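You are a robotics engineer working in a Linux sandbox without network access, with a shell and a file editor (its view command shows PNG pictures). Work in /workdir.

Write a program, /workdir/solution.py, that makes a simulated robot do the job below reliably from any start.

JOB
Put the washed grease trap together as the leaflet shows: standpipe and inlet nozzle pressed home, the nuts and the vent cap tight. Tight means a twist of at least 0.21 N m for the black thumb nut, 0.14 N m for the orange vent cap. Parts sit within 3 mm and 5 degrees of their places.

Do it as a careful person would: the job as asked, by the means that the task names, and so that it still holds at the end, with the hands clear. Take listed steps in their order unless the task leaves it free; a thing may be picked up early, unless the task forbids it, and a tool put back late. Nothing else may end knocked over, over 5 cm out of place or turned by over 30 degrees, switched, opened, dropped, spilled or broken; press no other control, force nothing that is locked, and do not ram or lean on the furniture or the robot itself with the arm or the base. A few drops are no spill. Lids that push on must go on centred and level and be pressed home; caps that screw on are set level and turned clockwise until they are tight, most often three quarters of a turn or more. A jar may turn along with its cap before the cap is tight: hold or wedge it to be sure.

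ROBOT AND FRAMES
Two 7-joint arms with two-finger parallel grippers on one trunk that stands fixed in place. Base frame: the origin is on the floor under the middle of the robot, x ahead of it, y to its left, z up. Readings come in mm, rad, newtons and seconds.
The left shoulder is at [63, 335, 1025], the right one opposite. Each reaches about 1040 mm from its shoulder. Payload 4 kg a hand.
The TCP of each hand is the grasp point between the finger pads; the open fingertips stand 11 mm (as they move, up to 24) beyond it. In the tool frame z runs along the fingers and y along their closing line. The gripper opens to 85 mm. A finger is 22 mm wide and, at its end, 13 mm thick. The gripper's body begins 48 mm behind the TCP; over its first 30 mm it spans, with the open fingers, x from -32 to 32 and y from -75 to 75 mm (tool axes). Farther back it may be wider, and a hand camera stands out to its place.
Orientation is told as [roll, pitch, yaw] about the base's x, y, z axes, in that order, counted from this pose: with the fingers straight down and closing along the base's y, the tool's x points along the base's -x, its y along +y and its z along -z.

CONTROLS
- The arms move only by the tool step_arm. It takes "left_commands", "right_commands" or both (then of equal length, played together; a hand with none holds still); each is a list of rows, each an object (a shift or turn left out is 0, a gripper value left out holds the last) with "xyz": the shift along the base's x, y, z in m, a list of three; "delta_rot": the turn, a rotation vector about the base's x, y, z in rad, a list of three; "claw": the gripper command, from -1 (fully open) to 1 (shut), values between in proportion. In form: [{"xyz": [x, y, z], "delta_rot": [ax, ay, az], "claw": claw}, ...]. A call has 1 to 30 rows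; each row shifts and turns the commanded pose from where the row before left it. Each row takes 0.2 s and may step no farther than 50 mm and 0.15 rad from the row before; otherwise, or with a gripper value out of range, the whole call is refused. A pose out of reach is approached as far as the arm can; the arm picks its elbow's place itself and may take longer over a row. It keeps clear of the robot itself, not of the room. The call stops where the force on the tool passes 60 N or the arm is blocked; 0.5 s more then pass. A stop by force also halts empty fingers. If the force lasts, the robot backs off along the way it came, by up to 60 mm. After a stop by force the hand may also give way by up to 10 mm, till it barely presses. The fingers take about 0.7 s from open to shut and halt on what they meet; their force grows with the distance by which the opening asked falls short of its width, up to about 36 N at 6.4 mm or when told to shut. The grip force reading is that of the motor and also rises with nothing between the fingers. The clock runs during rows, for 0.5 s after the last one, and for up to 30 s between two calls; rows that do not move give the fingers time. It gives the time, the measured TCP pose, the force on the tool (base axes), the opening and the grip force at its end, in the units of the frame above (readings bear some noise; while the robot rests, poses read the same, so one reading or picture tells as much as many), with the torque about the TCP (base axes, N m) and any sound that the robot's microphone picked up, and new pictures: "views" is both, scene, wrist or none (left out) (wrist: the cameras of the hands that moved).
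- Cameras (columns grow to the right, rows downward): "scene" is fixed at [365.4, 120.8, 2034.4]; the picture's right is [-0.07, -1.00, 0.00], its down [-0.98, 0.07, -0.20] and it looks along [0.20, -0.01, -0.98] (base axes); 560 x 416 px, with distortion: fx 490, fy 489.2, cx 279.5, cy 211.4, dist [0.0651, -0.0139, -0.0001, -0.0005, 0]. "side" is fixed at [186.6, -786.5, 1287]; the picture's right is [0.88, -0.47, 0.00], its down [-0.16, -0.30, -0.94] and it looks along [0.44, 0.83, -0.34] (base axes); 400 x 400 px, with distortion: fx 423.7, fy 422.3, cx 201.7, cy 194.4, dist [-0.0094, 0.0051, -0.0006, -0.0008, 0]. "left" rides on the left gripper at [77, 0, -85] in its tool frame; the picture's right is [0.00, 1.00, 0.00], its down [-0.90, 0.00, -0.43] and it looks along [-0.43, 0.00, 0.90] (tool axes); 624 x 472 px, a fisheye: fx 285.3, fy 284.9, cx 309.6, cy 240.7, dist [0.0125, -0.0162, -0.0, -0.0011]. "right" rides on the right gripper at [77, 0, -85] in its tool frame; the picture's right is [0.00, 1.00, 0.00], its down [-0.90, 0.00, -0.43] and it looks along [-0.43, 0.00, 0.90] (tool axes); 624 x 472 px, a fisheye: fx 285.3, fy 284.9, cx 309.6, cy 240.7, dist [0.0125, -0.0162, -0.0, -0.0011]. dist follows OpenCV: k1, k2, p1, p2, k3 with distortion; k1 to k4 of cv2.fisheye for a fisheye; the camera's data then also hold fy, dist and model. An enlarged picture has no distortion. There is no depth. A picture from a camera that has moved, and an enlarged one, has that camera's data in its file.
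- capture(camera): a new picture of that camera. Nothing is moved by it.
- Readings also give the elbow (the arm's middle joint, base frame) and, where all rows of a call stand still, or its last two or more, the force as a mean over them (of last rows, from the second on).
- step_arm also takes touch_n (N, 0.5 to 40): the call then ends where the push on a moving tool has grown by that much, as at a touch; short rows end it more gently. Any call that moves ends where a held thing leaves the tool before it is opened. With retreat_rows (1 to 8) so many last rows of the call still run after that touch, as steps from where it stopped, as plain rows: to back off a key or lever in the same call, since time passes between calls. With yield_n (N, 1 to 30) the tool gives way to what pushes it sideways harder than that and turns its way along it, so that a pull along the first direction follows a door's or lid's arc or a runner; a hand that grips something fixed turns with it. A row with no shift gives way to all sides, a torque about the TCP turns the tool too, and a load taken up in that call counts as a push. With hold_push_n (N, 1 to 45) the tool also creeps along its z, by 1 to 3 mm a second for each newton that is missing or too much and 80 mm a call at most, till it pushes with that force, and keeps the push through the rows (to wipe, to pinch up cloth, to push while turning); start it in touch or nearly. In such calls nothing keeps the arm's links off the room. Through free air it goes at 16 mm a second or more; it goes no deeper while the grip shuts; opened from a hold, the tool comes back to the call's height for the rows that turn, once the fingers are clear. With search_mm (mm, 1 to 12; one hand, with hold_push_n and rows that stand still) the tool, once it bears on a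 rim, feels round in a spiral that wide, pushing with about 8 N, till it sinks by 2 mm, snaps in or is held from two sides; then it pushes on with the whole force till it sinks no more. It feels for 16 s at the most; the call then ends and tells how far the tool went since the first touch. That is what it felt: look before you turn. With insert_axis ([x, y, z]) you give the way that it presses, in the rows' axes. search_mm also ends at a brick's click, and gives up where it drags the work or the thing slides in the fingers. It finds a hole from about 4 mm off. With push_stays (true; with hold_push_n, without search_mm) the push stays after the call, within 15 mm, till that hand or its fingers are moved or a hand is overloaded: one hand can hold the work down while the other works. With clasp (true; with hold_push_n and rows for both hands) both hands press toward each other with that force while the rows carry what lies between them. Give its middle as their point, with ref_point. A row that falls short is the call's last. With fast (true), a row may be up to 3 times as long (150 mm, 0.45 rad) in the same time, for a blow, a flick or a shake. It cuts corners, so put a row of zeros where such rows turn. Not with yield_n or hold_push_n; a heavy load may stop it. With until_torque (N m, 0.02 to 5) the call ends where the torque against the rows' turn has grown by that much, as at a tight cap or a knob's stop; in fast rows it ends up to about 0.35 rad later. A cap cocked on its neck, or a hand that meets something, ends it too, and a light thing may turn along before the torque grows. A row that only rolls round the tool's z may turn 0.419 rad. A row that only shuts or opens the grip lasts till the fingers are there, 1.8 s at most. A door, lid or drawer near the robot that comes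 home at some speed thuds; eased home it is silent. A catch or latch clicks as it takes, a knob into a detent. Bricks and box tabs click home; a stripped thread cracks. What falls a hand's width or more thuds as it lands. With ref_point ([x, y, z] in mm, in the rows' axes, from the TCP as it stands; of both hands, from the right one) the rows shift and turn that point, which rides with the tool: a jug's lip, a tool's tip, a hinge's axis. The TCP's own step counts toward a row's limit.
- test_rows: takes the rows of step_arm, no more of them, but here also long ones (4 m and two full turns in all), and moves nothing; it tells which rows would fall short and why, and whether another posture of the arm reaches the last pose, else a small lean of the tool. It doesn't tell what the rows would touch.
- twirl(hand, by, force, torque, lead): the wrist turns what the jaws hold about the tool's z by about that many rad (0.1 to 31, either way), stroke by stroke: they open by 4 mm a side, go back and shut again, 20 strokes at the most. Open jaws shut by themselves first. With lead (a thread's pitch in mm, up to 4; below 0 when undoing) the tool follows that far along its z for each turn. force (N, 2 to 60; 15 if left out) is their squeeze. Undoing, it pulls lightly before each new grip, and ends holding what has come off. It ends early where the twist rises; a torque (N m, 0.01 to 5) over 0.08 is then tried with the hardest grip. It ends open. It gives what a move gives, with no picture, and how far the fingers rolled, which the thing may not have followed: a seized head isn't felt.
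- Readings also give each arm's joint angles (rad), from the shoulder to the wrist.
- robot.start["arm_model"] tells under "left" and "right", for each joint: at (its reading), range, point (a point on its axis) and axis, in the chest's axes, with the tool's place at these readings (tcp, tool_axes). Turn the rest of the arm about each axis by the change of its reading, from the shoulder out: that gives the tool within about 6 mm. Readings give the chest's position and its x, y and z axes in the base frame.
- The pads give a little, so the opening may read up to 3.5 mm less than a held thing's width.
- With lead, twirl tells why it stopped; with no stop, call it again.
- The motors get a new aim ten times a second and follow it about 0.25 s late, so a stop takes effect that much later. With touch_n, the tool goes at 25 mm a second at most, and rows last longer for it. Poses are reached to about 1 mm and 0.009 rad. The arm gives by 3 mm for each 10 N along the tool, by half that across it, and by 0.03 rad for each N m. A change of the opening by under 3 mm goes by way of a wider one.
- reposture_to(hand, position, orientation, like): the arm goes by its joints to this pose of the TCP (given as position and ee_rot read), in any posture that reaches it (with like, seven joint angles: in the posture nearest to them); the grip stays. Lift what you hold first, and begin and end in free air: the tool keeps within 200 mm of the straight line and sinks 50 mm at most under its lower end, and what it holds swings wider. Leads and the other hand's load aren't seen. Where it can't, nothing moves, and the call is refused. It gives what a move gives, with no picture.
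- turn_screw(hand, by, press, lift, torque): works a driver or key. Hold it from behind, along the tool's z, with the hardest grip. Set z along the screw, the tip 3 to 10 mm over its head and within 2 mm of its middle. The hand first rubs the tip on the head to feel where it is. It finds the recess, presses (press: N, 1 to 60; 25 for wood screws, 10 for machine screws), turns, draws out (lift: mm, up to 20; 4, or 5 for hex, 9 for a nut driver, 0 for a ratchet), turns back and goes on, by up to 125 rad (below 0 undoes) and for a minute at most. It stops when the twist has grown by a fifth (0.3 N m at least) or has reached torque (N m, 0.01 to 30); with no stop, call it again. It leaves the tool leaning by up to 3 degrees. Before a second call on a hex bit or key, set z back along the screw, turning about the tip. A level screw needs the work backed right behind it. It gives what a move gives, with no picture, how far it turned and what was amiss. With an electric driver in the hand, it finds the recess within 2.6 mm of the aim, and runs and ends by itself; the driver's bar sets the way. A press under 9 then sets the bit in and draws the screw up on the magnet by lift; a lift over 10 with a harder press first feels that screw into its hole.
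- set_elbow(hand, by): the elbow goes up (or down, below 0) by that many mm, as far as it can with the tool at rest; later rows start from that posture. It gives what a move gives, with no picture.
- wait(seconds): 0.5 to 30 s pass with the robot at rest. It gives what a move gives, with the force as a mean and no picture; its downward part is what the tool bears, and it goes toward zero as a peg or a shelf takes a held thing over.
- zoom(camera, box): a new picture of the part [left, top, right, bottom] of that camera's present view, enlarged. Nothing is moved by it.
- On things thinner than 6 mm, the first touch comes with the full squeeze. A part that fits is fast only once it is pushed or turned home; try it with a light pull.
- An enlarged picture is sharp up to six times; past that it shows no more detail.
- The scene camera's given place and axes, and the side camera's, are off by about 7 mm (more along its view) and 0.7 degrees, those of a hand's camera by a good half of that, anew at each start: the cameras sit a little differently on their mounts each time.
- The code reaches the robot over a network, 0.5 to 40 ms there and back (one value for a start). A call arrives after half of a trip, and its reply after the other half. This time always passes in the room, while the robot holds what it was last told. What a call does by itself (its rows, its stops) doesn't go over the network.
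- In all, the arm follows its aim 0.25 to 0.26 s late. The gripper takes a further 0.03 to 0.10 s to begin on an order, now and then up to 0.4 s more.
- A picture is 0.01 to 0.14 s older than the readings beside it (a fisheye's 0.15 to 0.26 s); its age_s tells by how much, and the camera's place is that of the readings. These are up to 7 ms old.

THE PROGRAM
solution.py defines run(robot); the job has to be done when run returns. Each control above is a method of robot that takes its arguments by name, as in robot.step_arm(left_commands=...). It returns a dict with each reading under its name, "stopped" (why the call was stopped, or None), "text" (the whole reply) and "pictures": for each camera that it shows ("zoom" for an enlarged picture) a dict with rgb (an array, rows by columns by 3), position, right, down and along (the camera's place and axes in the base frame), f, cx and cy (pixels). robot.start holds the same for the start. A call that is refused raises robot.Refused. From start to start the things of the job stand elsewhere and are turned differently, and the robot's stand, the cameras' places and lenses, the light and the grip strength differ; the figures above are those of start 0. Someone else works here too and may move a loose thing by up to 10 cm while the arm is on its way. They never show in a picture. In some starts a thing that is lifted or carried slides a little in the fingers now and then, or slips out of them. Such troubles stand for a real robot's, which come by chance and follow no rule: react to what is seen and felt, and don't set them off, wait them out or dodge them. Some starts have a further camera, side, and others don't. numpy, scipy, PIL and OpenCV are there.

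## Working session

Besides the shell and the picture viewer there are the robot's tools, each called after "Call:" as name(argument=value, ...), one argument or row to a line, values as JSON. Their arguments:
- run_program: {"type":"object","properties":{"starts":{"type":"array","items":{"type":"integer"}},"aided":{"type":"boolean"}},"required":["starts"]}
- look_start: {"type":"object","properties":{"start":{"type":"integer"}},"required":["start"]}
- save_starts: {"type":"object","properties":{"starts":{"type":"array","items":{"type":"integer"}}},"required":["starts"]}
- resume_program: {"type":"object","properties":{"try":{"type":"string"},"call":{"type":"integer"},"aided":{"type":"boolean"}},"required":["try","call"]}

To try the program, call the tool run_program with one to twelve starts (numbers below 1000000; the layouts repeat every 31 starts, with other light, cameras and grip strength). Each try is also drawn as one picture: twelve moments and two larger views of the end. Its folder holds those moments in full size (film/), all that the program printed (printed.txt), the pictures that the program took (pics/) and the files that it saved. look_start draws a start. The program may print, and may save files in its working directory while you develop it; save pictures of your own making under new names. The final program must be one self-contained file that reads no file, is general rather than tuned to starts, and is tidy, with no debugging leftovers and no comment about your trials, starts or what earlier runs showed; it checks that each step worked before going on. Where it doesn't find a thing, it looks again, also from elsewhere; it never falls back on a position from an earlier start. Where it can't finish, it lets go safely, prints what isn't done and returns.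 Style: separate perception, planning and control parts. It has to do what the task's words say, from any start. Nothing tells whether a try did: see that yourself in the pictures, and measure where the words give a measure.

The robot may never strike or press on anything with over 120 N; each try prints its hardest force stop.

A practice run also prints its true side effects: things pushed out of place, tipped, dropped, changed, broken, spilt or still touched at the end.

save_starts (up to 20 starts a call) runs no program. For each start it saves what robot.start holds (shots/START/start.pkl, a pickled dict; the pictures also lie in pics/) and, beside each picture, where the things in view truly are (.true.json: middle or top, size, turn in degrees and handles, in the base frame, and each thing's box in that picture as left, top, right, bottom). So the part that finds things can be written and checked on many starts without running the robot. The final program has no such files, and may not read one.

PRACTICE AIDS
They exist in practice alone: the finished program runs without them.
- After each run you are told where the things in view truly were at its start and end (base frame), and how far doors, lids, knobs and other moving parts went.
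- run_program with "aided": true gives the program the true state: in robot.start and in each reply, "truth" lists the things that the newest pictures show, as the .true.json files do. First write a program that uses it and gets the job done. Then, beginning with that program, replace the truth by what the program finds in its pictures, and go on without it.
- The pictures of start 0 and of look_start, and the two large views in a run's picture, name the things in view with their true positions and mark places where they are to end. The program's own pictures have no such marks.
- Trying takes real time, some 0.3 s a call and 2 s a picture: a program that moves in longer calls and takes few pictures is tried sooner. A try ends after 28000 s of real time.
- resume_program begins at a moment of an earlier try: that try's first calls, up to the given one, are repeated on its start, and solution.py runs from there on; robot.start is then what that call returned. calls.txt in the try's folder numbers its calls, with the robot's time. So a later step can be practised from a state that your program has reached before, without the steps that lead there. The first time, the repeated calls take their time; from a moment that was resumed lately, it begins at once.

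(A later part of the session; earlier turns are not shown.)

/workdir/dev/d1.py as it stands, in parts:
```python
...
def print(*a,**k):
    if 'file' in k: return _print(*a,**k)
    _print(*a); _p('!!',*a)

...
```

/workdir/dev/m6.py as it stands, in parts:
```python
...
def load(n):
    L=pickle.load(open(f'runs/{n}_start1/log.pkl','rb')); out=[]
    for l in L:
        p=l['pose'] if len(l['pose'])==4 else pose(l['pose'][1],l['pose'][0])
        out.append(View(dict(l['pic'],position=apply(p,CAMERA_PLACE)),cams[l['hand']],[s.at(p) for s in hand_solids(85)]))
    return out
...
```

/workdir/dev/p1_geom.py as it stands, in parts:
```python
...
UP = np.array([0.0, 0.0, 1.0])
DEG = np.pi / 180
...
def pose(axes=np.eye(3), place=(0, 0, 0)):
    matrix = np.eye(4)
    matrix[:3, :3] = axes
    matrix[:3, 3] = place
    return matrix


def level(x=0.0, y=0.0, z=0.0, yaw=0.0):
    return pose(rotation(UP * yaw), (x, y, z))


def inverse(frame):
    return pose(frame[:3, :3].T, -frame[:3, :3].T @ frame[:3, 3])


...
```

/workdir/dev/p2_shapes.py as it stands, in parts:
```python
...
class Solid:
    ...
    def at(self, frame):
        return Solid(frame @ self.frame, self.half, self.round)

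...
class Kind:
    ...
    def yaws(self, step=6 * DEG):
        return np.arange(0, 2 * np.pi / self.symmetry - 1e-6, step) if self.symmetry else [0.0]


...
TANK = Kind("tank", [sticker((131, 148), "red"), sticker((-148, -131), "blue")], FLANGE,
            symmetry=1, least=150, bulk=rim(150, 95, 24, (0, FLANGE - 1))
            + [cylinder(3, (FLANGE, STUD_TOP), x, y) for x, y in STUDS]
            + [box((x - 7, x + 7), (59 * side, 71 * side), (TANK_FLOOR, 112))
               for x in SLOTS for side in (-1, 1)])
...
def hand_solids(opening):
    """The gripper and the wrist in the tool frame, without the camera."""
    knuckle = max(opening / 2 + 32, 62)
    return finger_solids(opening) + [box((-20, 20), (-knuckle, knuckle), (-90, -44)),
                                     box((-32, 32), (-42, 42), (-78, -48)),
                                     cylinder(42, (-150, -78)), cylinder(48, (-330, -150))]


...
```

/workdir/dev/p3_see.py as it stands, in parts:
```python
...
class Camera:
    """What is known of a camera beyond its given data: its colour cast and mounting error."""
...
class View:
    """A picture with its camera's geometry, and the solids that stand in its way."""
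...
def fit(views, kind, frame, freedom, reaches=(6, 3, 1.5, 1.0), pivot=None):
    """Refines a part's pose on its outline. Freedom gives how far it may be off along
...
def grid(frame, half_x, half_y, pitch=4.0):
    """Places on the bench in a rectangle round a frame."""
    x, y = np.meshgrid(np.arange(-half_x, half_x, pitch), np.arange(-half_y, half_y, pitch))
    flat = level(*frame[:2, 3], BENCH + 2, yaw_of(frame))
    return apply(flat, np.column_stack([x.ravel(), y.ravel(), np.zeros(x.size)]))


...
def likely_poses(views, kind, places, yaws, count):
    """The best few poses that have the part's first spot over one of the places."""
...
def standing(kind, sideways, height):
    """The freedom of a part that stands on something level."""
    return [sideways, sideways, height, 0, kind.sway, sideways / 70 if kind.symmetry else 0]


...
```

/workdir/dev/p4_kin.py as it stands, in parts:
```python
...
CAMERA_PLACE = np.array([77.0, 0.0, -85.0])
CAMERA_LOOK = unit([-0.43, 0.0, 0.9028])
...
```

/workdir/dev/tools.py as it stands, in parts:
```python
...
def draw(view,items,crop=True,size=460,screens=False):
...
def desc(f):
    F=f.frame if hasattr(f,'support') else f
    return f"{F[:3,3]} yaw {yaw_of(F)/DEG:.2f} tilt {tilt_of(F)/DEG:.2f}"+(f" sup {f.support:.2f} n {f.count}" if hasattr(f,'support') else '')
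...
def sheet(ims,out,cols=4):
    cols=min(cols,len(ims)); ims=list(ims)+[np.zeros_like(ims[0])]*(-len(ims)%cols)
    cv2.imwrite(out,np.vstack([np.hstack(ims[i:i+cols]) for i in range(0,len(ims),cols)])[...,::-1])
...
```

```bash
cd /workdir && sed -n 300,600p dev/p7*.py
```

```text
        if kind.sway:
            tools.insert(0, self.face_view(arm, thing))
        views = [self.view_from(arm, tool, thing) for tool in tools if tool is not None]
        found = self.locate(views, thing, standing(kind, 5, 1.5))
        if not found.good(0.5):
            raise Missing(thing, "is not where it was")
        thing.frame = found.frame
        self.travel(arm, raised(tool_for(), kind.grip.bite + 8))
        if arm.move(tool_for(), 4, touch_n=5):
            raise Missing(thing, "or something beside it was touched too early")
        views.append(self.view(arm, thing))
        found = self.locate(views, thing, standing(kind, 3, 3))
        thing.frame = found.frame if found.good(0.5) else thing.frame
        if not self.locate(views[1:], thing, standing(kind, 1, 1), reaches=(2,)).good(0.3, 0):
            raise Missing(thing, "is not between the fingers")
        arm.settle(tool_for(), 1.0)

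    def pick(self, arm, thing, grasp):
        kind = thing.kind
        arm.grip(kind.grip.wide)
        self.reach_round(arm, thing, lambda: grasp.tool(kind, thing.frame))
        arm.grip(0)
        if abs(arm.opening - kind.grip.width) > min(3.5, 0.6 * kind.grip.width):
            arm.grip(kind.grip.wide)
            raise Missing(thing, "was not gripped as it should be")
        thing.frame = upright(thing.frame)
        tool = grasp.tool(kind, thing.frame, canted=False) if grasp.cant else arm.tool
        arm.load, arm.held = thing, inverse(tool) @ thing.frame
        arm.held[1, 3] -= apply(arm.held, [0, 0, kind.height - kind.grip.bite / 2])[1]
        stopped = arm.move(raised(arm.aim, 14), 5, touch_n=12)
        self.check_load(arm, stopped)
        if stopped:
            self.let_go(arm)
            raise Failure(f"the {kind.name} does not lift")

    def look_at_load(self, arm, from_side, doubt=2.0):
        """Updates how the part lies in the hand, if it has slid or turned by more than doubt."""
        thing, grip = arm.load, arm.load.kind.grip
        self.check_load(arm)
        views = [self.view(arm, thing)] + (self.watch(arm, thing) if from_side else [])
        pads = arm.tool @ level(z=fingertip(grip.width) - grip.bite / 2)
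        expected, best = thing.frame, None
        for slide, pitch in SLIPS:
            thing.frame = pads @ nudge([0, 0, slide, 0, pitch * DEG, 0]) @ inverse(pads) @ expected
            found = self.locate(views, thing, [2.5, 0.5, 2.5, 0.004, 0.05, 0.008], pivot=pads)
            best = found if best is None or found.support > best.support + 0.05 else best
            if best.good(0.75, 0) or not best.count:
                break
        slid = best.good(0.5) and apart(thing.kind, best.frame, expected) > doubt
        thing.frame = best.frame if slid else expected
        arm.held = inverse(arm.tool) @ thing.frame

    def hold_at(self, arm, frame):
        return frame @ inverse(arm.held)

    def lower(self, arm, goal, force):
        """Lowers the load till it bears; returns how far above the goal it then is."""
        depth = (arm.aim @ arm.held)[2, 3] - goal[2, 3] + 2 + force / 3
        self.check_load(arm, arm.move(raised(arm.aim, -depth), 2.5, touch_n=force))
        return arm.load.frame[2, 3] - goal[2, 3]

    def goal(self, step):
        return self.world.every(step.on)[0].frame @ step.place

    def insert(self, arm, step, spin):
        """Carries the load to its place and puts it in; a nut or cap onto its thread's start."""
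        rest = step.thread.travel if step.thread else 0
        from_side = step.thread is None

        def seat(height=0.0):
            return raised(self.goal(step) @ level(yaw=spin), max(height, rest))

        for doubt in (2.0, 0.0, 0.0, 0.0):
            for _ in range(2):
                height = max(self.world.ceiling(arm.load) - seat()[2, 3] + rest, step.entry + 6)
                self.travel(arm, self.hold_at(arm, seat(height)))
                self.look_at_load(arm, from_side, doubt)
                if self.track_base(arm):
                    break
            self.travel(arm, self.hold_at(arm, seat(step.entry + 6)))
            self.look_at_load(arm, from_side, doubt)
            arm.settle(self.hold_at(arm, seat(step.entry + 4)))
            self.link.heard = ""
            if step.entry > 30 and self.lower(arm, seat(step.entry - 14), 2.5) > 0.5:
                continue
            gap = self.lower(arm, seat(), step.force)
            if gap > 3:
                arm.feel_for_hole(max(step.force, 6))
                gap = self.lower(arm, seat(), step.force)
            if gap < 3 and (not step.snaps or self.is_fast(arm)):
                return
        raise Failure(f"the {step.kind.name} does not go into its place")

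    def is_fast(self, arm):
        """Whether the load has snapped in, or else stays in its seat under a light pull."""
        if "snap" in self.link.heard:
            return True
        arm.aim = arm.tool
        arm.move(raised(arm.aim, 1.8), 1)
        arm.play([{}] * 3)
        fast = arm.reading("ft_force")[2] < -2.5
        arm.move(raised(arm.aim, -3.5), 1)
        return fast

    def let_go(self, arm):
        thing, arm.load = arm.load, None
        thing.frame = upright(thing.frame)
        arm.grip(thing.kind.grip.loose)
        arm.move(arm.reach.drawn_in(raised(arm.aim, thing.kind.grip.bite + 6)), 8)

    def set_down(self, arm, frame):
        self.travel(arm, self.hold_at(arm, raised(frame, 36)))
        self.look_at_load(arm, from_side=False)
        arm.settle(self.hold_at(arm, raised(frame, 34)))
        self.lower(arm, frame, 3)
        self.let_go(arm)

    def carry(self, thing, transfer, put):
        """Picks a part up and puts it as told; if that fails, it goes back where it was."""
        arm = self.use(transfer.hand, thing.frame[:3, 3])
        self.pick(arm, thing, transfer.grasp)
        origin = raised(upright(thing.frame), -14)
        try:
            put(arm)
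        except Failure:
            if arm.load is not None:
                self.set_down(self.use(arm.hand), origin)
            raise
        self.world.free_spots.append(origin)
        return arm

    def bring(self, thing, step):
        """Takes a part to its place, by way of a free spot if no one grasp will do."""
        goal = self.goal(step)
        transfer = plan_transfer(self.reaches, self.world, thing, thing.frame, goal, step.entry)
        if transfer is None:
            relay = plan_relay(self.reaches, self.world, thing, goal, step.entry)
            if relay is not None:
                spot, first = relay
                self.carry(thing, first, lambda arm: self.set_down(arm, spot @ level(yaw=first.spin)))
                transfer = plan_transfer(self.reaches, self.world, thing, thing.frame, goal,
                                         step.entry)
        if transfer is None:
            raise Failure(f"no hand can take the {thing.kind.name} to its place")
        arm = self.carry(thing, transfer, lambda arm: self.insert(arm, step, transfer.spin))
        self.let_go(arm)
        return arm

    def swing(self, arm, tool_at, heading, pace, **options):
        """Takes the hand round a nut to a heading; returns why it stopped early, or None."""
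        start = arm.reach.split(arm.aim)[1]
        headings = np.linspace(start, heading, int(abs(heading - start) / pace) + 2)[1:]
        return arm.follow([tool_at(one) for one in headings], **options)

    def run_down(self, arm, step, stroke, tool_at):
        """Turns a nut or cap with a light grip, stroke by stroke, till it resists."""
        grip, thread = step.kind.grip, step.thread
        quick = {"pace": 0.4, "fast": True} if stroke.lean < 6 * DEG else {"pace": 0.145}
        turns = thread.travel / thread.pitch + 3
        for _ in range(int(turns * 2 * np.pi / (stroke.first - stroke.last))):
            self.swing(arm, tool_at, stroke.first, **quick)
            arm.grip(grip.width - 4)
            seated = self.swing(arm, tool_at, stroke.last, until_torque=0.11, **quick)
            arm.grip(grip.loose)
            if seated:
                return

    def tighten(self, arm, thing, step, stroke, tool_at):
        """Turns slowly with the hardest grip; tells whether the twist was reached."""
        middle, proofs = (stroke.first + stroke.last) / 2, 0
        for margin in (1.7, 1.5, 1.35, 1.25, 1.25, 1.15, 1.15):
            self.swing(arm, tool_at, middle + 27 * DEG, 0.145)
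            arm.grip(0)
            slack = max(0.0, -arm.twist_about(thing.frame[:3, 3]))
            stopped = self.swing(arm, tool_at, middle - 27 * DEG, 0.035,
                                 until_torque=margin * step.thread.twist + slack)
            arm.grip(step.kind.grip.loose)
            proofs += "torque" in (stopped or "")
            if proofs == 2:
                break
        return proofs > 0

    def screw(self, thing, step):
        """Runs a nut or cap down its thread and tightens it."""
        kind, height = thing.kind, self.goal(step)[2, 3]
        stroke = plan_stroke(self.reaches, self.world, thing, level(*thing.frame[:2, 3], height))
        if stroke is None:
            raise Failure(f"no hand can turn the {kind.name}")

        def tool_at(heading):
            return grasp_pose(kind, level(*thing.frame[:2, 3], height), heading, stroke.lean)

        arm = self.use(stroke.hand)
        arm.grip(kind.grip.loose)
        self.reach_round(arm, thing, lambda: tool_at((stroke.first + stroke.last) / 2))
        self.run_down(arm, step, stroke, tool_at)
        tight = self.tighten(arm, thing, step, stroke, tool_at)
        arm.move(arm.reach.drawn_in(raised(arm.aim, 25)), 8)
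        if not tight:
            raise Missing(thing, "does not get tight")
        thing.frame = level(*thing.frame[:2, 3], height)
        return arm

    def check(self, arm, thing, step):
        """Looks at a part that was put in; raises unless it is in its place."""
        views = [self.view(arm, thing)]
        self.travel(arm, arm.reach.drawn_in(raised(arm.aim, max(40, self.headroom(arm, arm.aim)))))
        views += [self.view(arm, thing)] + ([] if step.thread else self.watch(arm, thing))
        found = self.locate(views, thing, standing(thing.kind, 3, 3))
        if not found.good(0.4):
            raise Missing(thing, "is not seen in its place")
        thing.frame = found.frame
        if self.off(thing, step) > 2.5:
            self.track_base(arm)
        if self.off(thing, step) > 3:
            raise Failure(f"the {thing.kind.name} is not quite in its place")
        thing.frame = level(*thing.frame[:2, 3], self.goal(step)[2, 3], yaw_of(thing.frame))

    def off(self, thing, step):
        return length((thing.frame - self.goal(step))[:3, 3])

    def do(self, step):
        """Does one step of the leaflet, in a few attempts if need be."""
        for attempts_left in range(4, -1, -1):
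            try:
                thing = self.choose(step.kind, self.goal(step))
                on_stud = step.thread and self.off(thing, step) < step.thread.travel + 3
                if not on_stud:
                    arm = self.bring(thing, step)
                if step.thread:
                    arm = self.screw(thing, step)
                self.check(arm, thing, step)
                thing.fitted = True
                return
            except Missing as missing:
                if not attempts_left:
                    raise
                print(f"{missing}; looking again")
                self.find_again(missing.thing)
            except Failure as failure:
                if not attempts_left:
                    raise
                print(f"{failure}; trying again")


def run(robot):
    fitter = Fitter(robot)
    fitter.find_tank()
    fitter.note_fixtures(fitter.survey())
    for step in STEPS:
        fitter.do(step)
    for arm in fitter.arms.values():
        fitter.park(arm)
```

```bash
cd /workdir && cat dev/d1.py dev/b.sh dev/build.sh dev/lg.sh dev/tools.py dev/ed.py
```

```text
# ---- dev hooks
import pickle, time
def _d(F): return f"({F[0,3]:.1f},{F[1,3]:.1f},{F[2,3]:.1f}) y{yaw_of(F)/DEG:.1f} t{tilt_of(F)/DEG:.1f}"
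_LOG=open('log.txt','w'); _T0=time.time(); _L=[None]; _V=[]
def _p(*a):
    print(f"{_L[0].latest['time_s'] if _L[0] else 0:.0f}/{time.time()-_T0:.0f} c{getattr(_L[0],'n',0)}",*a,file=_LOG,flush=True)
def _vd(v): return dict(pic=v.data,cam=[n for n,c in _E[0].cameras.items() if c is v.camera][0],err=v.camera.error.copy(),gains=v.camera.gains,screens=[(s.frame,s.half,s.round) for s in v.screens])
_E=[None]
def _wrap(owner,name,after):
    f=getattr(owner,name) if not isinstance(owner,dict) else owner[name]
    def g(*a,**k):
        r=f(*a,**k); after(r,*a,**k); return r
    if isinstance(owner,dict): owner[name]=g
    else: setattr(owner,name,g)
def _call(r,self,control,**k):
    _L[0]=self; self.n=getattr(self,'n',0)+1
    if 'truth' in r and r['truth'] and r.get('pictures'):
        self.truth=r['truth']; K=self.__dict__.setdefault('known',{})
        hands=[np.array(self.latest[h+'_position']) for h in HANDS]
        for t in r['truth']:
            c=np.array(t['centre']); old=K.setdefault(t['name'],[]); n={'black thumb nut':4,'green baffle':2}.get(t['name'],1)
            d=[length(c-o) for o in old]
            if len(old)<n and min(d+[99])>20: old.append(c); continue
            if min(d)>3:
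                others=[np.array(u['centre']) for u in r['truth'] if u['name']==t['name'] and u is not t]
                i=min(range(len(old)),key=lambda i:d[i]+1e4*any(length(old[i]-o)<3 for o in others))
                if min(length(c-h) for h in hands)>90 or 'tank' in t['name']: _p('   @ TRUTH moved',t['name'],old[i],'->',c,'tilt',t['tilt'])
                old[i]=c
    t=[l for l in r['text'].split('\n') if l.startswith(('heard','left hand','right hand','stopped','the left','the right'))]
    if t and not (len(t)==1 and 'torque grew' in t[0] and 0): _p('   #',control,[q for q in k if 'commands' not in q],' '.join(t).replace('the force on the tool changed by as much as was asked','touch').split('; the commanded')[0][:170])
_wrap(Link,'call',_call)
_wrap(Eyes,'__init__',lambda r,s,l:_E.__setitem__(0,s))
def _tr(kind,F):
    key=kind.name.replace('lid','trap lid').replace('vent ','').replace('blue tray','blue draining')
    c=apply(F,[0,0,{'tank':72}.get(kind.name,kind.height/2)])
    ts=[t for t in getattr(_L[0],'truth',[]) if key in t['name']]
    if not ts: return ''
    t=min(ts,key=lambda t:length(np.array(t['centre'])-c))
    return f" | err {np.round(c-t['centre'],1)}"+(f" y{wrap(kind.symmetry*(yaw_of(F)-t['yaw']*DEG))/DEG/kind.symmetry:.1f}" if kind.symmetry else '')+f" t{t['tilt']}"
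def _loc(r,self,views,thing,freedom,**k):
    import sys
    who=sys._getframe(2).f_code.co_name
    _V.append(1); n=len(_V)
    if who=='look_at_load' and views is _PV[0][0]:
        if r.support<_PV[0][1]+0.05: return
    _PV[0]=(views,r.support)
    if _SAVE:
        o=self.world.solids(without=thing)
        pickle.dump(dict(views=[_vd(v.behind(o)) for v in views],kind=thing.kind.name,start=thing.frame,frame=r.frame,freedom=freedom,opts=k,who=who,truth=getattr(_L[0],'truth',None)),open(f'fit{n:03d}.pkl','wb'))
    _p(f' fit{n} {who} {thing.kind.name} {_d(r.frame)} s{r.support:.2f} n{r.count} d{np.round((r.frame-thing.frame)[:3,3],1)}'+_tr(thing.kind,r.frame))
_SAVE=True; _PV=[(None,0)]
_wrap(Mover,'locate',_loc)
def _srch(r,views,kind,places,*a,**k):
    _p(f' search {kind.name}:',[f'{_d(f.frame)} s{f.support:.2f} n{f.count}' for f in r])
_wrap(globals(),'search',_srch)
_wrap(globals(),'calibrate',lambda r,views,t:_p(' calib',_d(r.frame),r.support,len(views),_tr(TANK,r.frame),[np.round(_E[0].cameras[h].error/[1,1,1,DEG,DEG,DEG],2) for h in HANDS]))
_wrap(globals(),'plan_transfer',lambda r,re,w,t,f,g,e:_p('PLAN',t.kind.name,_d(f),'->',_d(g),r and f"{r.hand} head {wrap(yaw_of(f)+r.grasp.heading)/DEG:.0f} lean {r.grasp.lean/DEG:.0f} cant {r.grasp.cant/DEG:.0f} end {wrap(yaw_of(g)+r.grasp.heading+r.spin)/DEG:.0f} m{r.grasp.merit:.0f}"))
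_wrap(globals(),'plan_stroke',lambda r,*a:_p('STROKE',r and f"{r.hand} lean {r.lean/DEG:.0f} {r.first/DEG:.0f}..{r.last/DEG:.0f}"))
_wrap(Fitter,'lower',lambda r,s,arm,g,f:_p(f'  lower gap {r:.1f} xy {np.round((arm.load.frame-g)[:2,3],1)} F',arm.reading('ft_force')))
_wrap(Fitter,'pick',lambda r,s,arm,t,g:_p(f'  picked w {arm.opening} f {arm.reading("grasp_force")}'))
def _sv(r,self,*a):
    pickle.dump([_vd(v) for v in r],open(f'survey{self.link.n}.pkl','wb'))
_wrap(Scout,'survey',_sv)
_print=print
def print(*a,**k):
    if 'file' in k: return _print(*a,**k)
    _print(*a); _p('!!',*a)

def _dump(f,i):
    w=f.world
    st=dict(things=[(t.kind.name,t.frame,t.fitted) for t in w.things],fix=[(s.frame,s.half,s.round) for s in w.fixtures],spots=w.free_spots,
        cams={n:c.error for n,c in f.eyes.cameras.items()},reaches=list(f.reaches),gauged=f.gauged,aims={h:a.aim for h,a in f.arms.items()},posts=f.posts,start=dict(_START[0]),call=f.link.n,step=i)
    pickle.dump(st,open(f'state{i:02d}.pkl','wb')); _p(f'===== STEP {i} {STEPS[i].kind.name if i<len(STEPS) else "end"} at call {f.link.n}')
_START=[None]
_do=Fitter.do
def _do2(self,step):
    _dump(self,[s is step for s in STEPS].index(True)); return _do(self,step)
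Fitter.do=_do2
_run=run
RESUME=None; LAST=13
def run(robot):
    global STEPS_TODO
    if RESUME is None:
        _START[0]=robot.start
        if LAST==13: return _run(robot)
        f=Fitter(robot); f.find_tank(); f.note_fixtures(f.survey()); first=0
    else:
        import glob,types
        st=pickle.load(open(glob.glob(f'/workdir/runs/{RESUME[0]:03d}_*/state{RESUME[1]:02d}.pkl')[0],'rb'))
        _START[0]=st['start']
        f=Fitter(types.SimpleNamespace(start=st['start'])); f.link.robot=robot; f.link.latest=robot.start; f.link.n=st['call']; _L[0]=f.link
        K={k.name:k for k in (TANK,GREEN,YELLOW,PIPE,BELL,BASKET,LID,NUT,CAP,NOZZLE)}
        w=f.world; w.things=[Thing(K[n],F,b) for n,F,b in st['things']]; w.fixtures=[Solid(*s) for s in st['fix']]; w.free_spots=st['spots']
        for n,e in st['cams'].items(): f.eyes.cameras[n].error=e
        f.reaches={h:f.arms[h].reach for h in st['reaches']}; f.gauged=st['gauged']; f.posts=st.get('posts',{})
        for h,a in st['aims'].items(): f.arms[h].aim=a
        if 'left_position' not in robot.start: f.link.call('wait',seconds=0.5)
        first=RESUME[1]
    for step in STEPS[first:LAST]: f.do(step)
    _dump(f,LAST)
#!/bin/bash
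# b.sh [RESUME] [LAST]
echo "RESUME=${1:-None}; LAST=${2:-13}" > /tmp/opt.py; /workdir/dev/build.sh /workdir/dev/d1.py /tmp/opt.py $3
#!/bin/bash
cd /workdir; cat dev/p[0-9]*.py "$@" > solution.py; python3 -m py_compile solution.py
#!/bin/bash
# lg.sh run_start [fromstep] [tostep]
f=$(ls -d /workdir/runs/$1*)/log.txt
awk -v a=${2:--1} -v b=${3:-99} 'BEGIN{s=-1} /===== STEP/{s=$5} s>=a&&s<=b' $f | sed 's/ t0\.0//g; s/  */ /g; s/\[ /[/g; s/step_arm //; s/reach_round/rr/; s/look_at_load/load/; s/stopped in row/row/; s/ (\(left\|right\) hand)//' | cut -c1-170
import sys,pickle,json,glob,time; sys.path[:0]=['/workdir','/workdir/dev']
import types,numpy as np,cv2,mont
S=types.ModuleType('S'); sys.modules['S']=S
exec(compile(''.join(open(f).read() for f in sorted(glob.glob('/workdir/dev/p[0-9]*.py'))),'S','exec'),S.__dict__)
from S import *
np.set_printoptions(suppress=True,linewidth=170,precision=2)
def draw(view,items,crop=True,size=460,screens=False):
    im=view.data['rgb']; pts=[]
    for k,f in items:
        l=outline(view,k,f); pts.append(view.project(apply(f,l.points)))
    P=np.vstack(pts) if pts else np.zeros((0,2))
    if crop and len(P):
        c=(P.min(0)+P.max(0))/2; r=np.ptp(P,axis=0).max()/2*1.25+8
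    else: c=np.array(im.shape[1::-1])/2; r=max(im.shape[:2])/2
    s=size/2/r; M=np.array([[s,0,size/2-s*c[0]],[0,s,size/2-s*c[1]]])
    o=cv2.warpAffine(im,M,(size,size),flags=cv2.INTER_CUBIC)
    for p in P: cv2.circle(o,tuple(np.round(M@[*p,1]).astype(int).tolist()),1,(255,0,255),-1)
    if screens:
        for b in view.screens:
            q=view.project(b.corners()); 
            if np.abs(q).max()<3000: cv2.polylines(o,[cv2.convexHull((np.c_[q,np.ones(len(q))]@M.T).astype(np.int32))],True,(0,255,255))
    return o
def desc(f):
    F=f.frame if hasattr(f,'support') else f
    return f"{F[:3,3]} yaw {yaw_of(F)/DEG:.2f} tilt {tilt_of(F)/DEG:.2f}"+(f" sup {f.support:.2f} n {f.count}" if hasattr(f,'support') else '')
KINDS={k.name:k for k in (TANK,GREEN,YELLOW,PIPE,BELL,BASKET,LID,NUT,CAP,NOZZLE,TRAY,LEAFLET)}
def mkview(d):
    c=Camera(d['pic']); c.gains=d['gains']; c.error=d['err']
    return View(d['pic'],c,[Solid(*s) for s in d['screens']])
def loadfit(run,n):
    r=glob.glob(f'/workdir/runs/{run}*')[0]
    d=pickle.load(open(f'{r}/fit{n:03d}.pkl','rb')); d['views']=[mkview(v) for v in d['views']]; d['kind']=KINDS[d['kind']]
    return d
def showfits(run,ns,out='/workdir/v/f.png',size=420,cols=4,crop=True):
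    ims=[]
    for n in ns:
        d=loadfit(run,n)
        for v in d['views']:
            o=draw(v,[(d['kind'],d['frame'])],crop,size); cv2.putText(o,f"{n} {d['who']}",(4,14),0,.5,(255,255,0),1); ims.append(o)
    sheet(ims,out,cols)
def sheet(ims,out,cols=4):
    cols=min(cols,len(ims)); ims=list(ims)+[np.zeros_like(ims[0])]*(-len(ims)%cols)
    cv2.imwrite(out,np.vstack([np.hstack(ims[i:i+cols]) for i in range(0,len(ims),cols)])[...,::-1])
if __name__=='__main__':
    ims=[]; run=None
    for a in sys.argv[1:]:
        if '_' in a: run=a; continue
        d=loadfit(run,int(a))
        for v in d['views']:
            o=draw(v,[(d['kind'],d['frame'])],True,400); cv2.putText(o,f"{a} {d['who']}",(4,14),0,.5,(255,255,0),1); ims.append(o)
    sheet(ims,'/workdir/v/f.png',4)
def sub(f,a,b,n=1):
    f=f if '/' in f else [g for g in __import__('glob').glob('/workdir/dev/'+f+'_*.py')][0]
    s=open(f).read(); assert a in s,(f,a); open(f,'w').write(s.replace(a,b,n))
def rep(f,start,end,new):
    f=f if '/' in f else [g for g in __import__('glob').glob('/workdir/dev/'+f+'_*.py')][0]
    s=open(f).read(); i=s.index(start); j=s.index(end,i+1) if end else len(s); open(f,'w').write(s[:i]+new+s[j:])
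```

```bash
cd /workdir && cat runs/022_start0/log.txt | head -40; cat runs/022_start0/calls.txt | head -40; ls runs/022_start0 runs/022_start0/pics
```

```text
20/23 c10  search tank: ['(663.9,87.8,842.0) y83.6 t0.0 s0.97 n186']
37/43 c17  search tank: []
37/47 c17  search tank: ['(682.4,106.9,842.0) y81.7 t0.0 s0.62 n186']
55/62 c24  search tank: []
55/65 c24  search tank: ['(677.8,81.2,842.0) y82.4 t0.0 s0.97 n186']
73/80 c31  search tank: []
73/82 c31  search tank: ['(629.1,-201.7,842.0) y-98.6 t0.0 s0.50 n186']
88/99 c39  search tank: ['(663.9,87.8,842.0) y83.6 t0.0 s0.96 n186']
106/114 c46  search tank: []
106/117 c46  search tank: []
106/119 c46  search tank: []
106/122 c46  search tank: []
128/141 c54  search tank: ['(663.9,87.8,842.0) y83.6 t0.0 s0.97 n186']
146/160 c61  search tank: []
146/170 c61  search tank: ['(683.1,106.9,842.0) y81.4 t0.0 s0.60 n186']
166/192 c68  search tank: []
166/195 c68  search tank: ['(680.7,82.2,842.0) y82.5 t0.0 s0.53 n186']
166/203 c68  search tank: ['(665.3,78.6,842.0) y82.2 t0.0 s0.62 n186']
189/231 c75  search tank: []
1 0.8 s step_arm
2 1.5 s step_arm
3 9.6 s reposture_to
4 10.6 s wait
5 10.6 s capture
6 18.6 s reposture_to
7 19.7 s wait
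8 19.7 s capture
9 19.8 s capture
10 19.9 s capture
11 28.3 s step_arm
12 31.6 s step_arm
13 32.7 s wait
14 32.7 s capture
15 35.7 s step_arm
16 36.7 s wait
17 36.7 s capture
18 47.4 s step_arm
19 50.1 s step_arm
20 51.1 s wait
21 51.1 s capture
22 54.1 s step_arm
23 55.1 s wait
24 55.1 s capture
25 64.6 s step_arm
26 67.5 s step_arm
27 68.6 s wait
28 68.6 s capture
29 71.5 s step_arm
30 72.6 s wait
31 72.6 s capture
32 84.5 s reposture_to
33 85.5 s wait
34 85.5 s capture
35 87.4 s reposture_to
36 88.4 s wait
37 88.5 s capture
38 88.5 s capture
39 88.5 s capture
40 96.4 s step_arm
runs/022_start0:
calls.txt
film
film.png
log.txt
pics
printed.txt
solution.py

runs/022_start0/pics:
000_left.json
000_left.png
000_right.json
000_right.png
000_scene.json
000_scene.png
000_side.json
000_side.png
006_left.json
006_left.png
010_right.json
010_right.png
011_scene.json
011_scene.png
012_side.json
012_side.png
017_left.json
017_left.png
021_left.json
021_left.png
026_left.json
026_left.png
030_left.json
030_left.png
035_left.json
035_left.png
039_left.json
039_left.png
043_left.json
043_left.png
046_right.json
046_right.png
047_scene.json
047_scene.png
048_side.json
048_side.png
054_left.json
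054_left.png
057_left.json
057_left.png
061_left.json
061_left.png
064_right.json
064_right.png
065_scene.json
065_scene.png
066_side.json
066_side.png
071_left.json
071_left.png
075_left.json
075_left.png
080_left.json
080_left.png
083_left.json
083_left.png
088_left.json
088_left.png
091_left.json
091_left.png
```

```bash
cd /workdir && python3 -c "
import cv2,numpy as np
a=[cv2.imread(f'runs/022_start0/pics/{n}_left.png') for n in ('006','017','021','026')]
cv2.imwrite('v/f.png',np.vstack([np.hstack(a[:2]),np.hstack(a[2:])]))"
```

```text
(no output)
```

View /workdir/v/f.png

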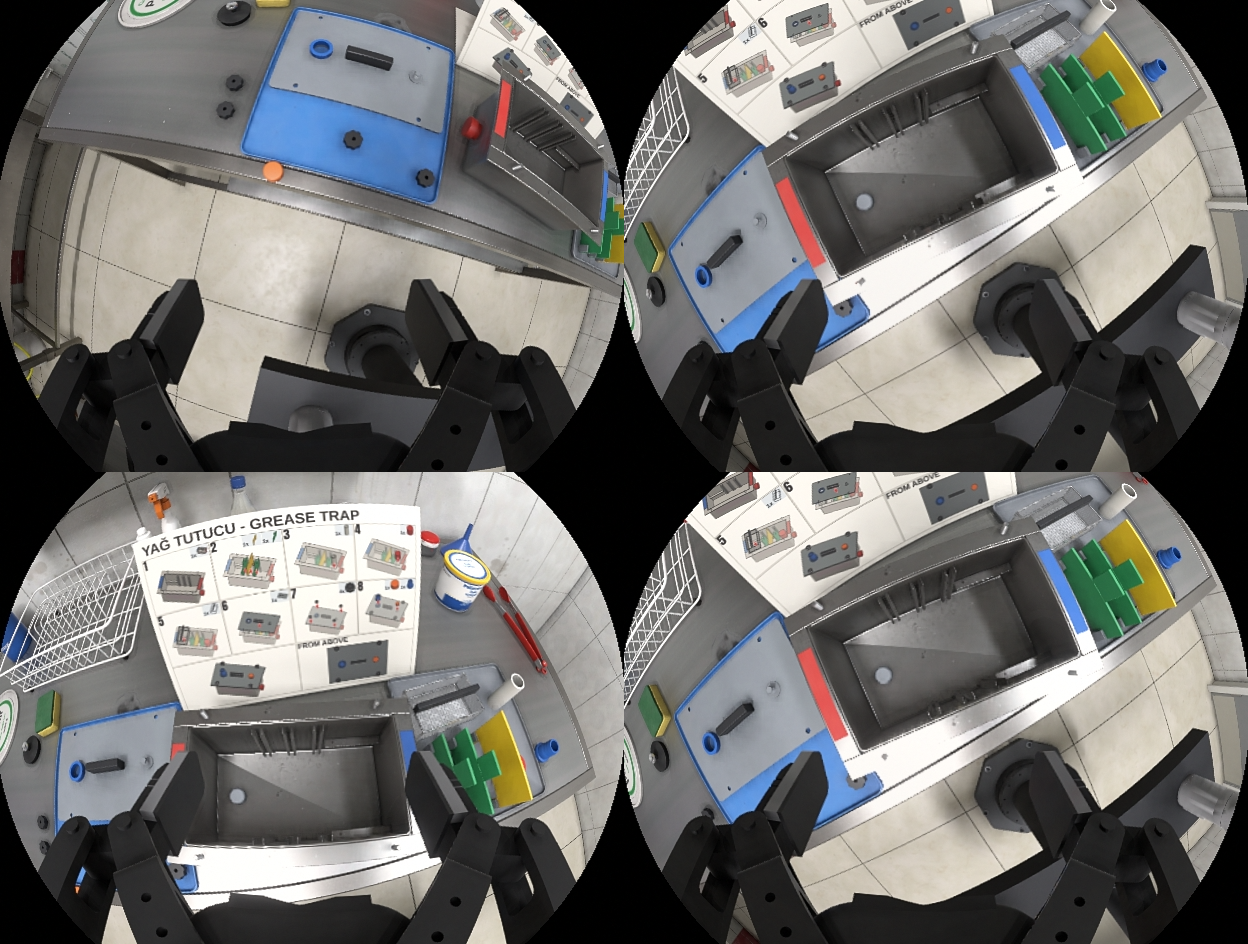

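```bash
cd /workdir && cat runs/022_start0/pics/017_left.json; cat > /tmp/a.py <<'E'
import sys; sys.path[:0]=['/workdir/dev']
from tools import *
from PIL import Image
def pic(p):
    d=json.load(open(p+'.json')); d['rgb']=np.array(Image.open(p+'.png').convert('RGB')); return d
R='/workdir/runs/022_start0/pics/'
cam=Camera(pic(R+'000_left'))
print(cam.gains)
vs=[View(pic(R+n),cam) for n in ('017_left','021_left')]
for v in vs:
    tool=v.given@inverse(pose(np.column_stack([[0,1,0],[-0.9028,0,-0.43],CAMERA_LOOK]),CAMERA_PLACE))
    v.screens=[s.at(tool) for s in hand_solids(85)]
F=level(663.9,87.8,840,83.6*DEG)
places=grid(F,300,240)+UP*(-2)
ps=likely_poses(vs,TANK,places,TANK.yaws(),5)
for p in ps: 
    f=fit(vs,TANK,p,standing(TANK,10,0),(18,7,4,2,1.2)); print(desc(p),'->',desc(f))
f=fit(vs,TANK,level(670,80,840,83*DEG),standing(TANK,10,0),(18,7,4,2,1.2)); print(desc(f))
sheet([draw(v,[(TANK,f.frame)],True,700) for v in vs],'/workdir/v/f.png')
E
python3 /tmp/a.py
```

```text
{"position": [623.7, 96.5, 1249.4], "right": [-0.5544, -0.8322, 0.0008], "down": [-0.8279, 0.5517, 0.1007], "along": [-0.0842, 0.0551, -0.995], "f": 285.3, "cx": 309.6, "cy": 240.7, "fy": 284.9, "dist": [0.0125, -0.0162, -0.0, -0.0011], "model": "fisheye", "age_s": 0.227}[0.98 1.   1.02]
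[675.96  78.9  840.  ] yaw 84.00 tilt 0.00 -> [677.69  82.98 840.  ] yaw 82.57 tilt 0.00 sup 0.24 n 259
[694.51  77.69 840.  ] yaw 90.00 tilt 0.00 -> [695.19  79.42 840.  ] yaw 89.91 tilt 0.00 sup 0.19 n 283
[658.01  85.61 840.  ] yaw 78.00 tilt 0.00 -> [676.8   83.14 840.  ] yaw 82.22 tilt 0.00 sup 0.27 n 259
[713.52 359.46 840.  ] yaw -96.00 tilt 0.00 -> [712.25 361.49 840.  ] yaw -96.73 tilt 0.00 sup 0.20 n 308
[715.71  74.45 840.  ] yaw 84.00 tilt 0.00 -> [717.04  78.68 840.  ] yaw 86.02 tilt 0.00 sup 0.15 n 320
[677.68  82.98 840.  ] yaw 82.58 tilt 0.00 sup 0.24 n 259
```

View /workdir/v/f.png

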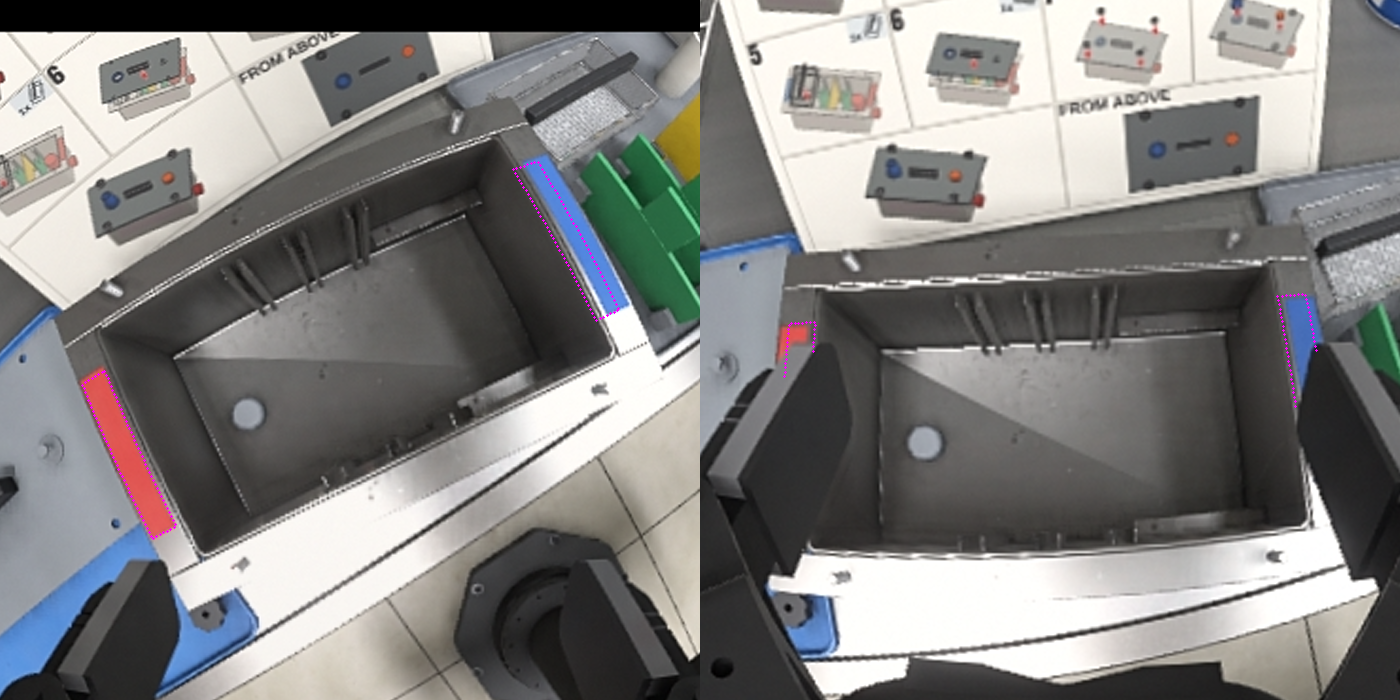

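```bash
cd /workdir && free -m; nproc; tail -30 /tmp/load.txt | cut -c1-200; du -sh runs; df -h /workdir | tail -1
```

```text
               total        used        free      shared  buff/cache   available
Mem:            3987         350        3221          13         641        3637
Swap:              0           0           0
2
11:46:21 0.42 python3.13:4.9 process_a+:0.0 kthreadd:0.0 pool_work+:0.0 kworker/R+:0.0 kworker/R+:0.0 
11:47:21 0.15 process_a+:0.0 kthreadd:0.0 pool_work+:0.0 kworker/R+:0.0 kworker/R+:0.0 kworker/R+:0.0 
11:48:22 0.05 kdamond.0:4.9 process_a+:0.0 kthreadd:0.0 pool_work+:0.0 kworker/R+:0.0 kworker/R+:0.0 
11:49:22 0.20 python3.13:63.3 python3.13:4.9 process_a+:0.0 kthreadd:0.0 pool_work+:0.0 kworker/R+:0.0 
11:50:22 0.13 process_a+:0.0 kthreadd:0.0 pool_work+:0.0 kworker/R+:0.0 kworker/R+:0.0 kworker/R+:0.0 
11:51:22 0.12 python3.13:101.9 python3.13:4.9 process_a+:0.0 kthreadd:0.0 pool_work+:0.0 kworker/R+:0.0 
11:52:23 0.46 process_a+:0.0 kthreadd:0.0 pool_work+:0.0 kworker/R+:0.0 kworker/R+:0.0 kworker/R+:0.0 
11:53:23 0.25 python3.13:4.9 process_a+:0.0 kthreadd:0.0 pool_work+:0.0 kworker/R+:0.0 kworker/R+:0.0 
11:54:23 0.34 python3.13:4.9 process_a+:0.0 kthreadd:0.0 pool_work+:0.0 kworker/R+:0.0 kworker/R+:0.0 
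11:55:23 0.48 python3.13:4.9 top:4.9 process_a+:0.0 kthreadd:0.0 pool_work+:0.0 kworker/R+:0.0 
11:56:24 0.28 kdamond.0:4.9 top:4.9 process_a+:0.0 kthreadd:0.0 pool_work+:0.0 kworker/R+:0.0 
11:57:24 0.10 python3.13:4.9 top:4.9 process_a+:0.0 kthreadd:0.0 pool_work+:0.0 kworker/R+:0.0 
11:58:24 0.04 python3.13:14.7 process_a+:4.9 python3.13:4.9 python3.13:4.9 python3.13:4.9 kworker/1+:4.9 
11:59:24 0.15 kdamond.0:4.9 process_a+:0.0 kthreadd:0.0 pool_work+:0.0 kworker/R+:0.0 kworker/R+:0.0 
12:00:25 0.05 process_a+:0.0 kthreadd:0.0 pool_work+:0.0 kworker/R+:0.0 kworker/R+:0.0 kworker/R+:0.0 
12:01:25 0.02 process_a+:0.0 kthreadd:0.0 pool_work+:0.0 kworker/R+:0.0 kworker/R+:0.0 kworker/R+:0.0 
12:02:25 0.08 process_a+:0.0 kthreadd:0.0 pool_work+:0.0 kworker/R+:0.0 kworker/R+:0.0 kworker/R+:0.0 
12:03:25 0.18 process_a+:0.0 kthreadd:0.0 pool_work+:0.0 kworker/R+:0.0 kworker/R+:0.0 kworker/R+:0.0 
12:04:25 0.11 python3.13:4.9 kdamond.0:4.9 process_a+:0.0 kthreadd:0.0 pool_work+:0.0 kworker/R+:0.0 
12:05:26 0.04 process_a+:0.0 kthreadd:0.0 pool_work+:0.0 kworker/R+:0.0 kworker/R+:0.0 kworker/R+:0.0 
12:06:26 0.01 process_a+:0.0 kthreadd:0.0 pool_work+:0.0 kworker/R+:0.0 kworker/R+:0.0 kworker/R+:0.0 
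12:07:26 0.00 process_a+:0.0 kthreadd:0.0 pool_work+:0.0 kworker/R+:0.0 kworker/R+:0.0 kworker/R+:0.0 
12:08:26 0.00 process_a+:0.0 kthreadd:0.0 pool_work+:0.0 kworker/R+:0.0 kworker/R+:0.0 kworker/R+:0.0 
12:09:27 0.39 python3.13:98.3 python3.13:4.9 top:4.9 process_a+:0.0 kthreadd:0.0 pool_work+:0.0 
12:10:27 0.78 python3.13:104.0 process_a+:0.0 kthreadd:0.0 pool_work+:0.0 kworker/R+:0.0 kworker/R+:0.0 
12:11:27 0.52 process_a+:0.0 kthreadd:0.0 pool_work+:0.0 kworker/R+:0.0 kworker/R+:0.0 kworker/R+:0.0 
12:12:27 0.19 process_a+:0.0 kthreadd:0.0 pool_work+:0.0 kworker/R+:0.0 kworker/R+:0.0 kworker/R+:0.0 
12:13:28 0.89 python3.13:4.9 top:4.9 process_a+:0.0 kthreadd:0.0 pool_work+:0.0 kworker/R+:0.0 
12:14:28 0.32 process_a+:0.0 kthreadd:0.0 pool_work+:0.0 kworker/R+:0.0 kworker/R+:0.0 kworker/R+:0.0 
12:15:28 0.20 python3.13:103.0 top:4.9 process_a+:0.0 kthreadd:0.0 pool_work+:0.0 kworker/R+:0.0 
2.3G	runs
/dev/vda        252G  3.7G   78G   5% /
```

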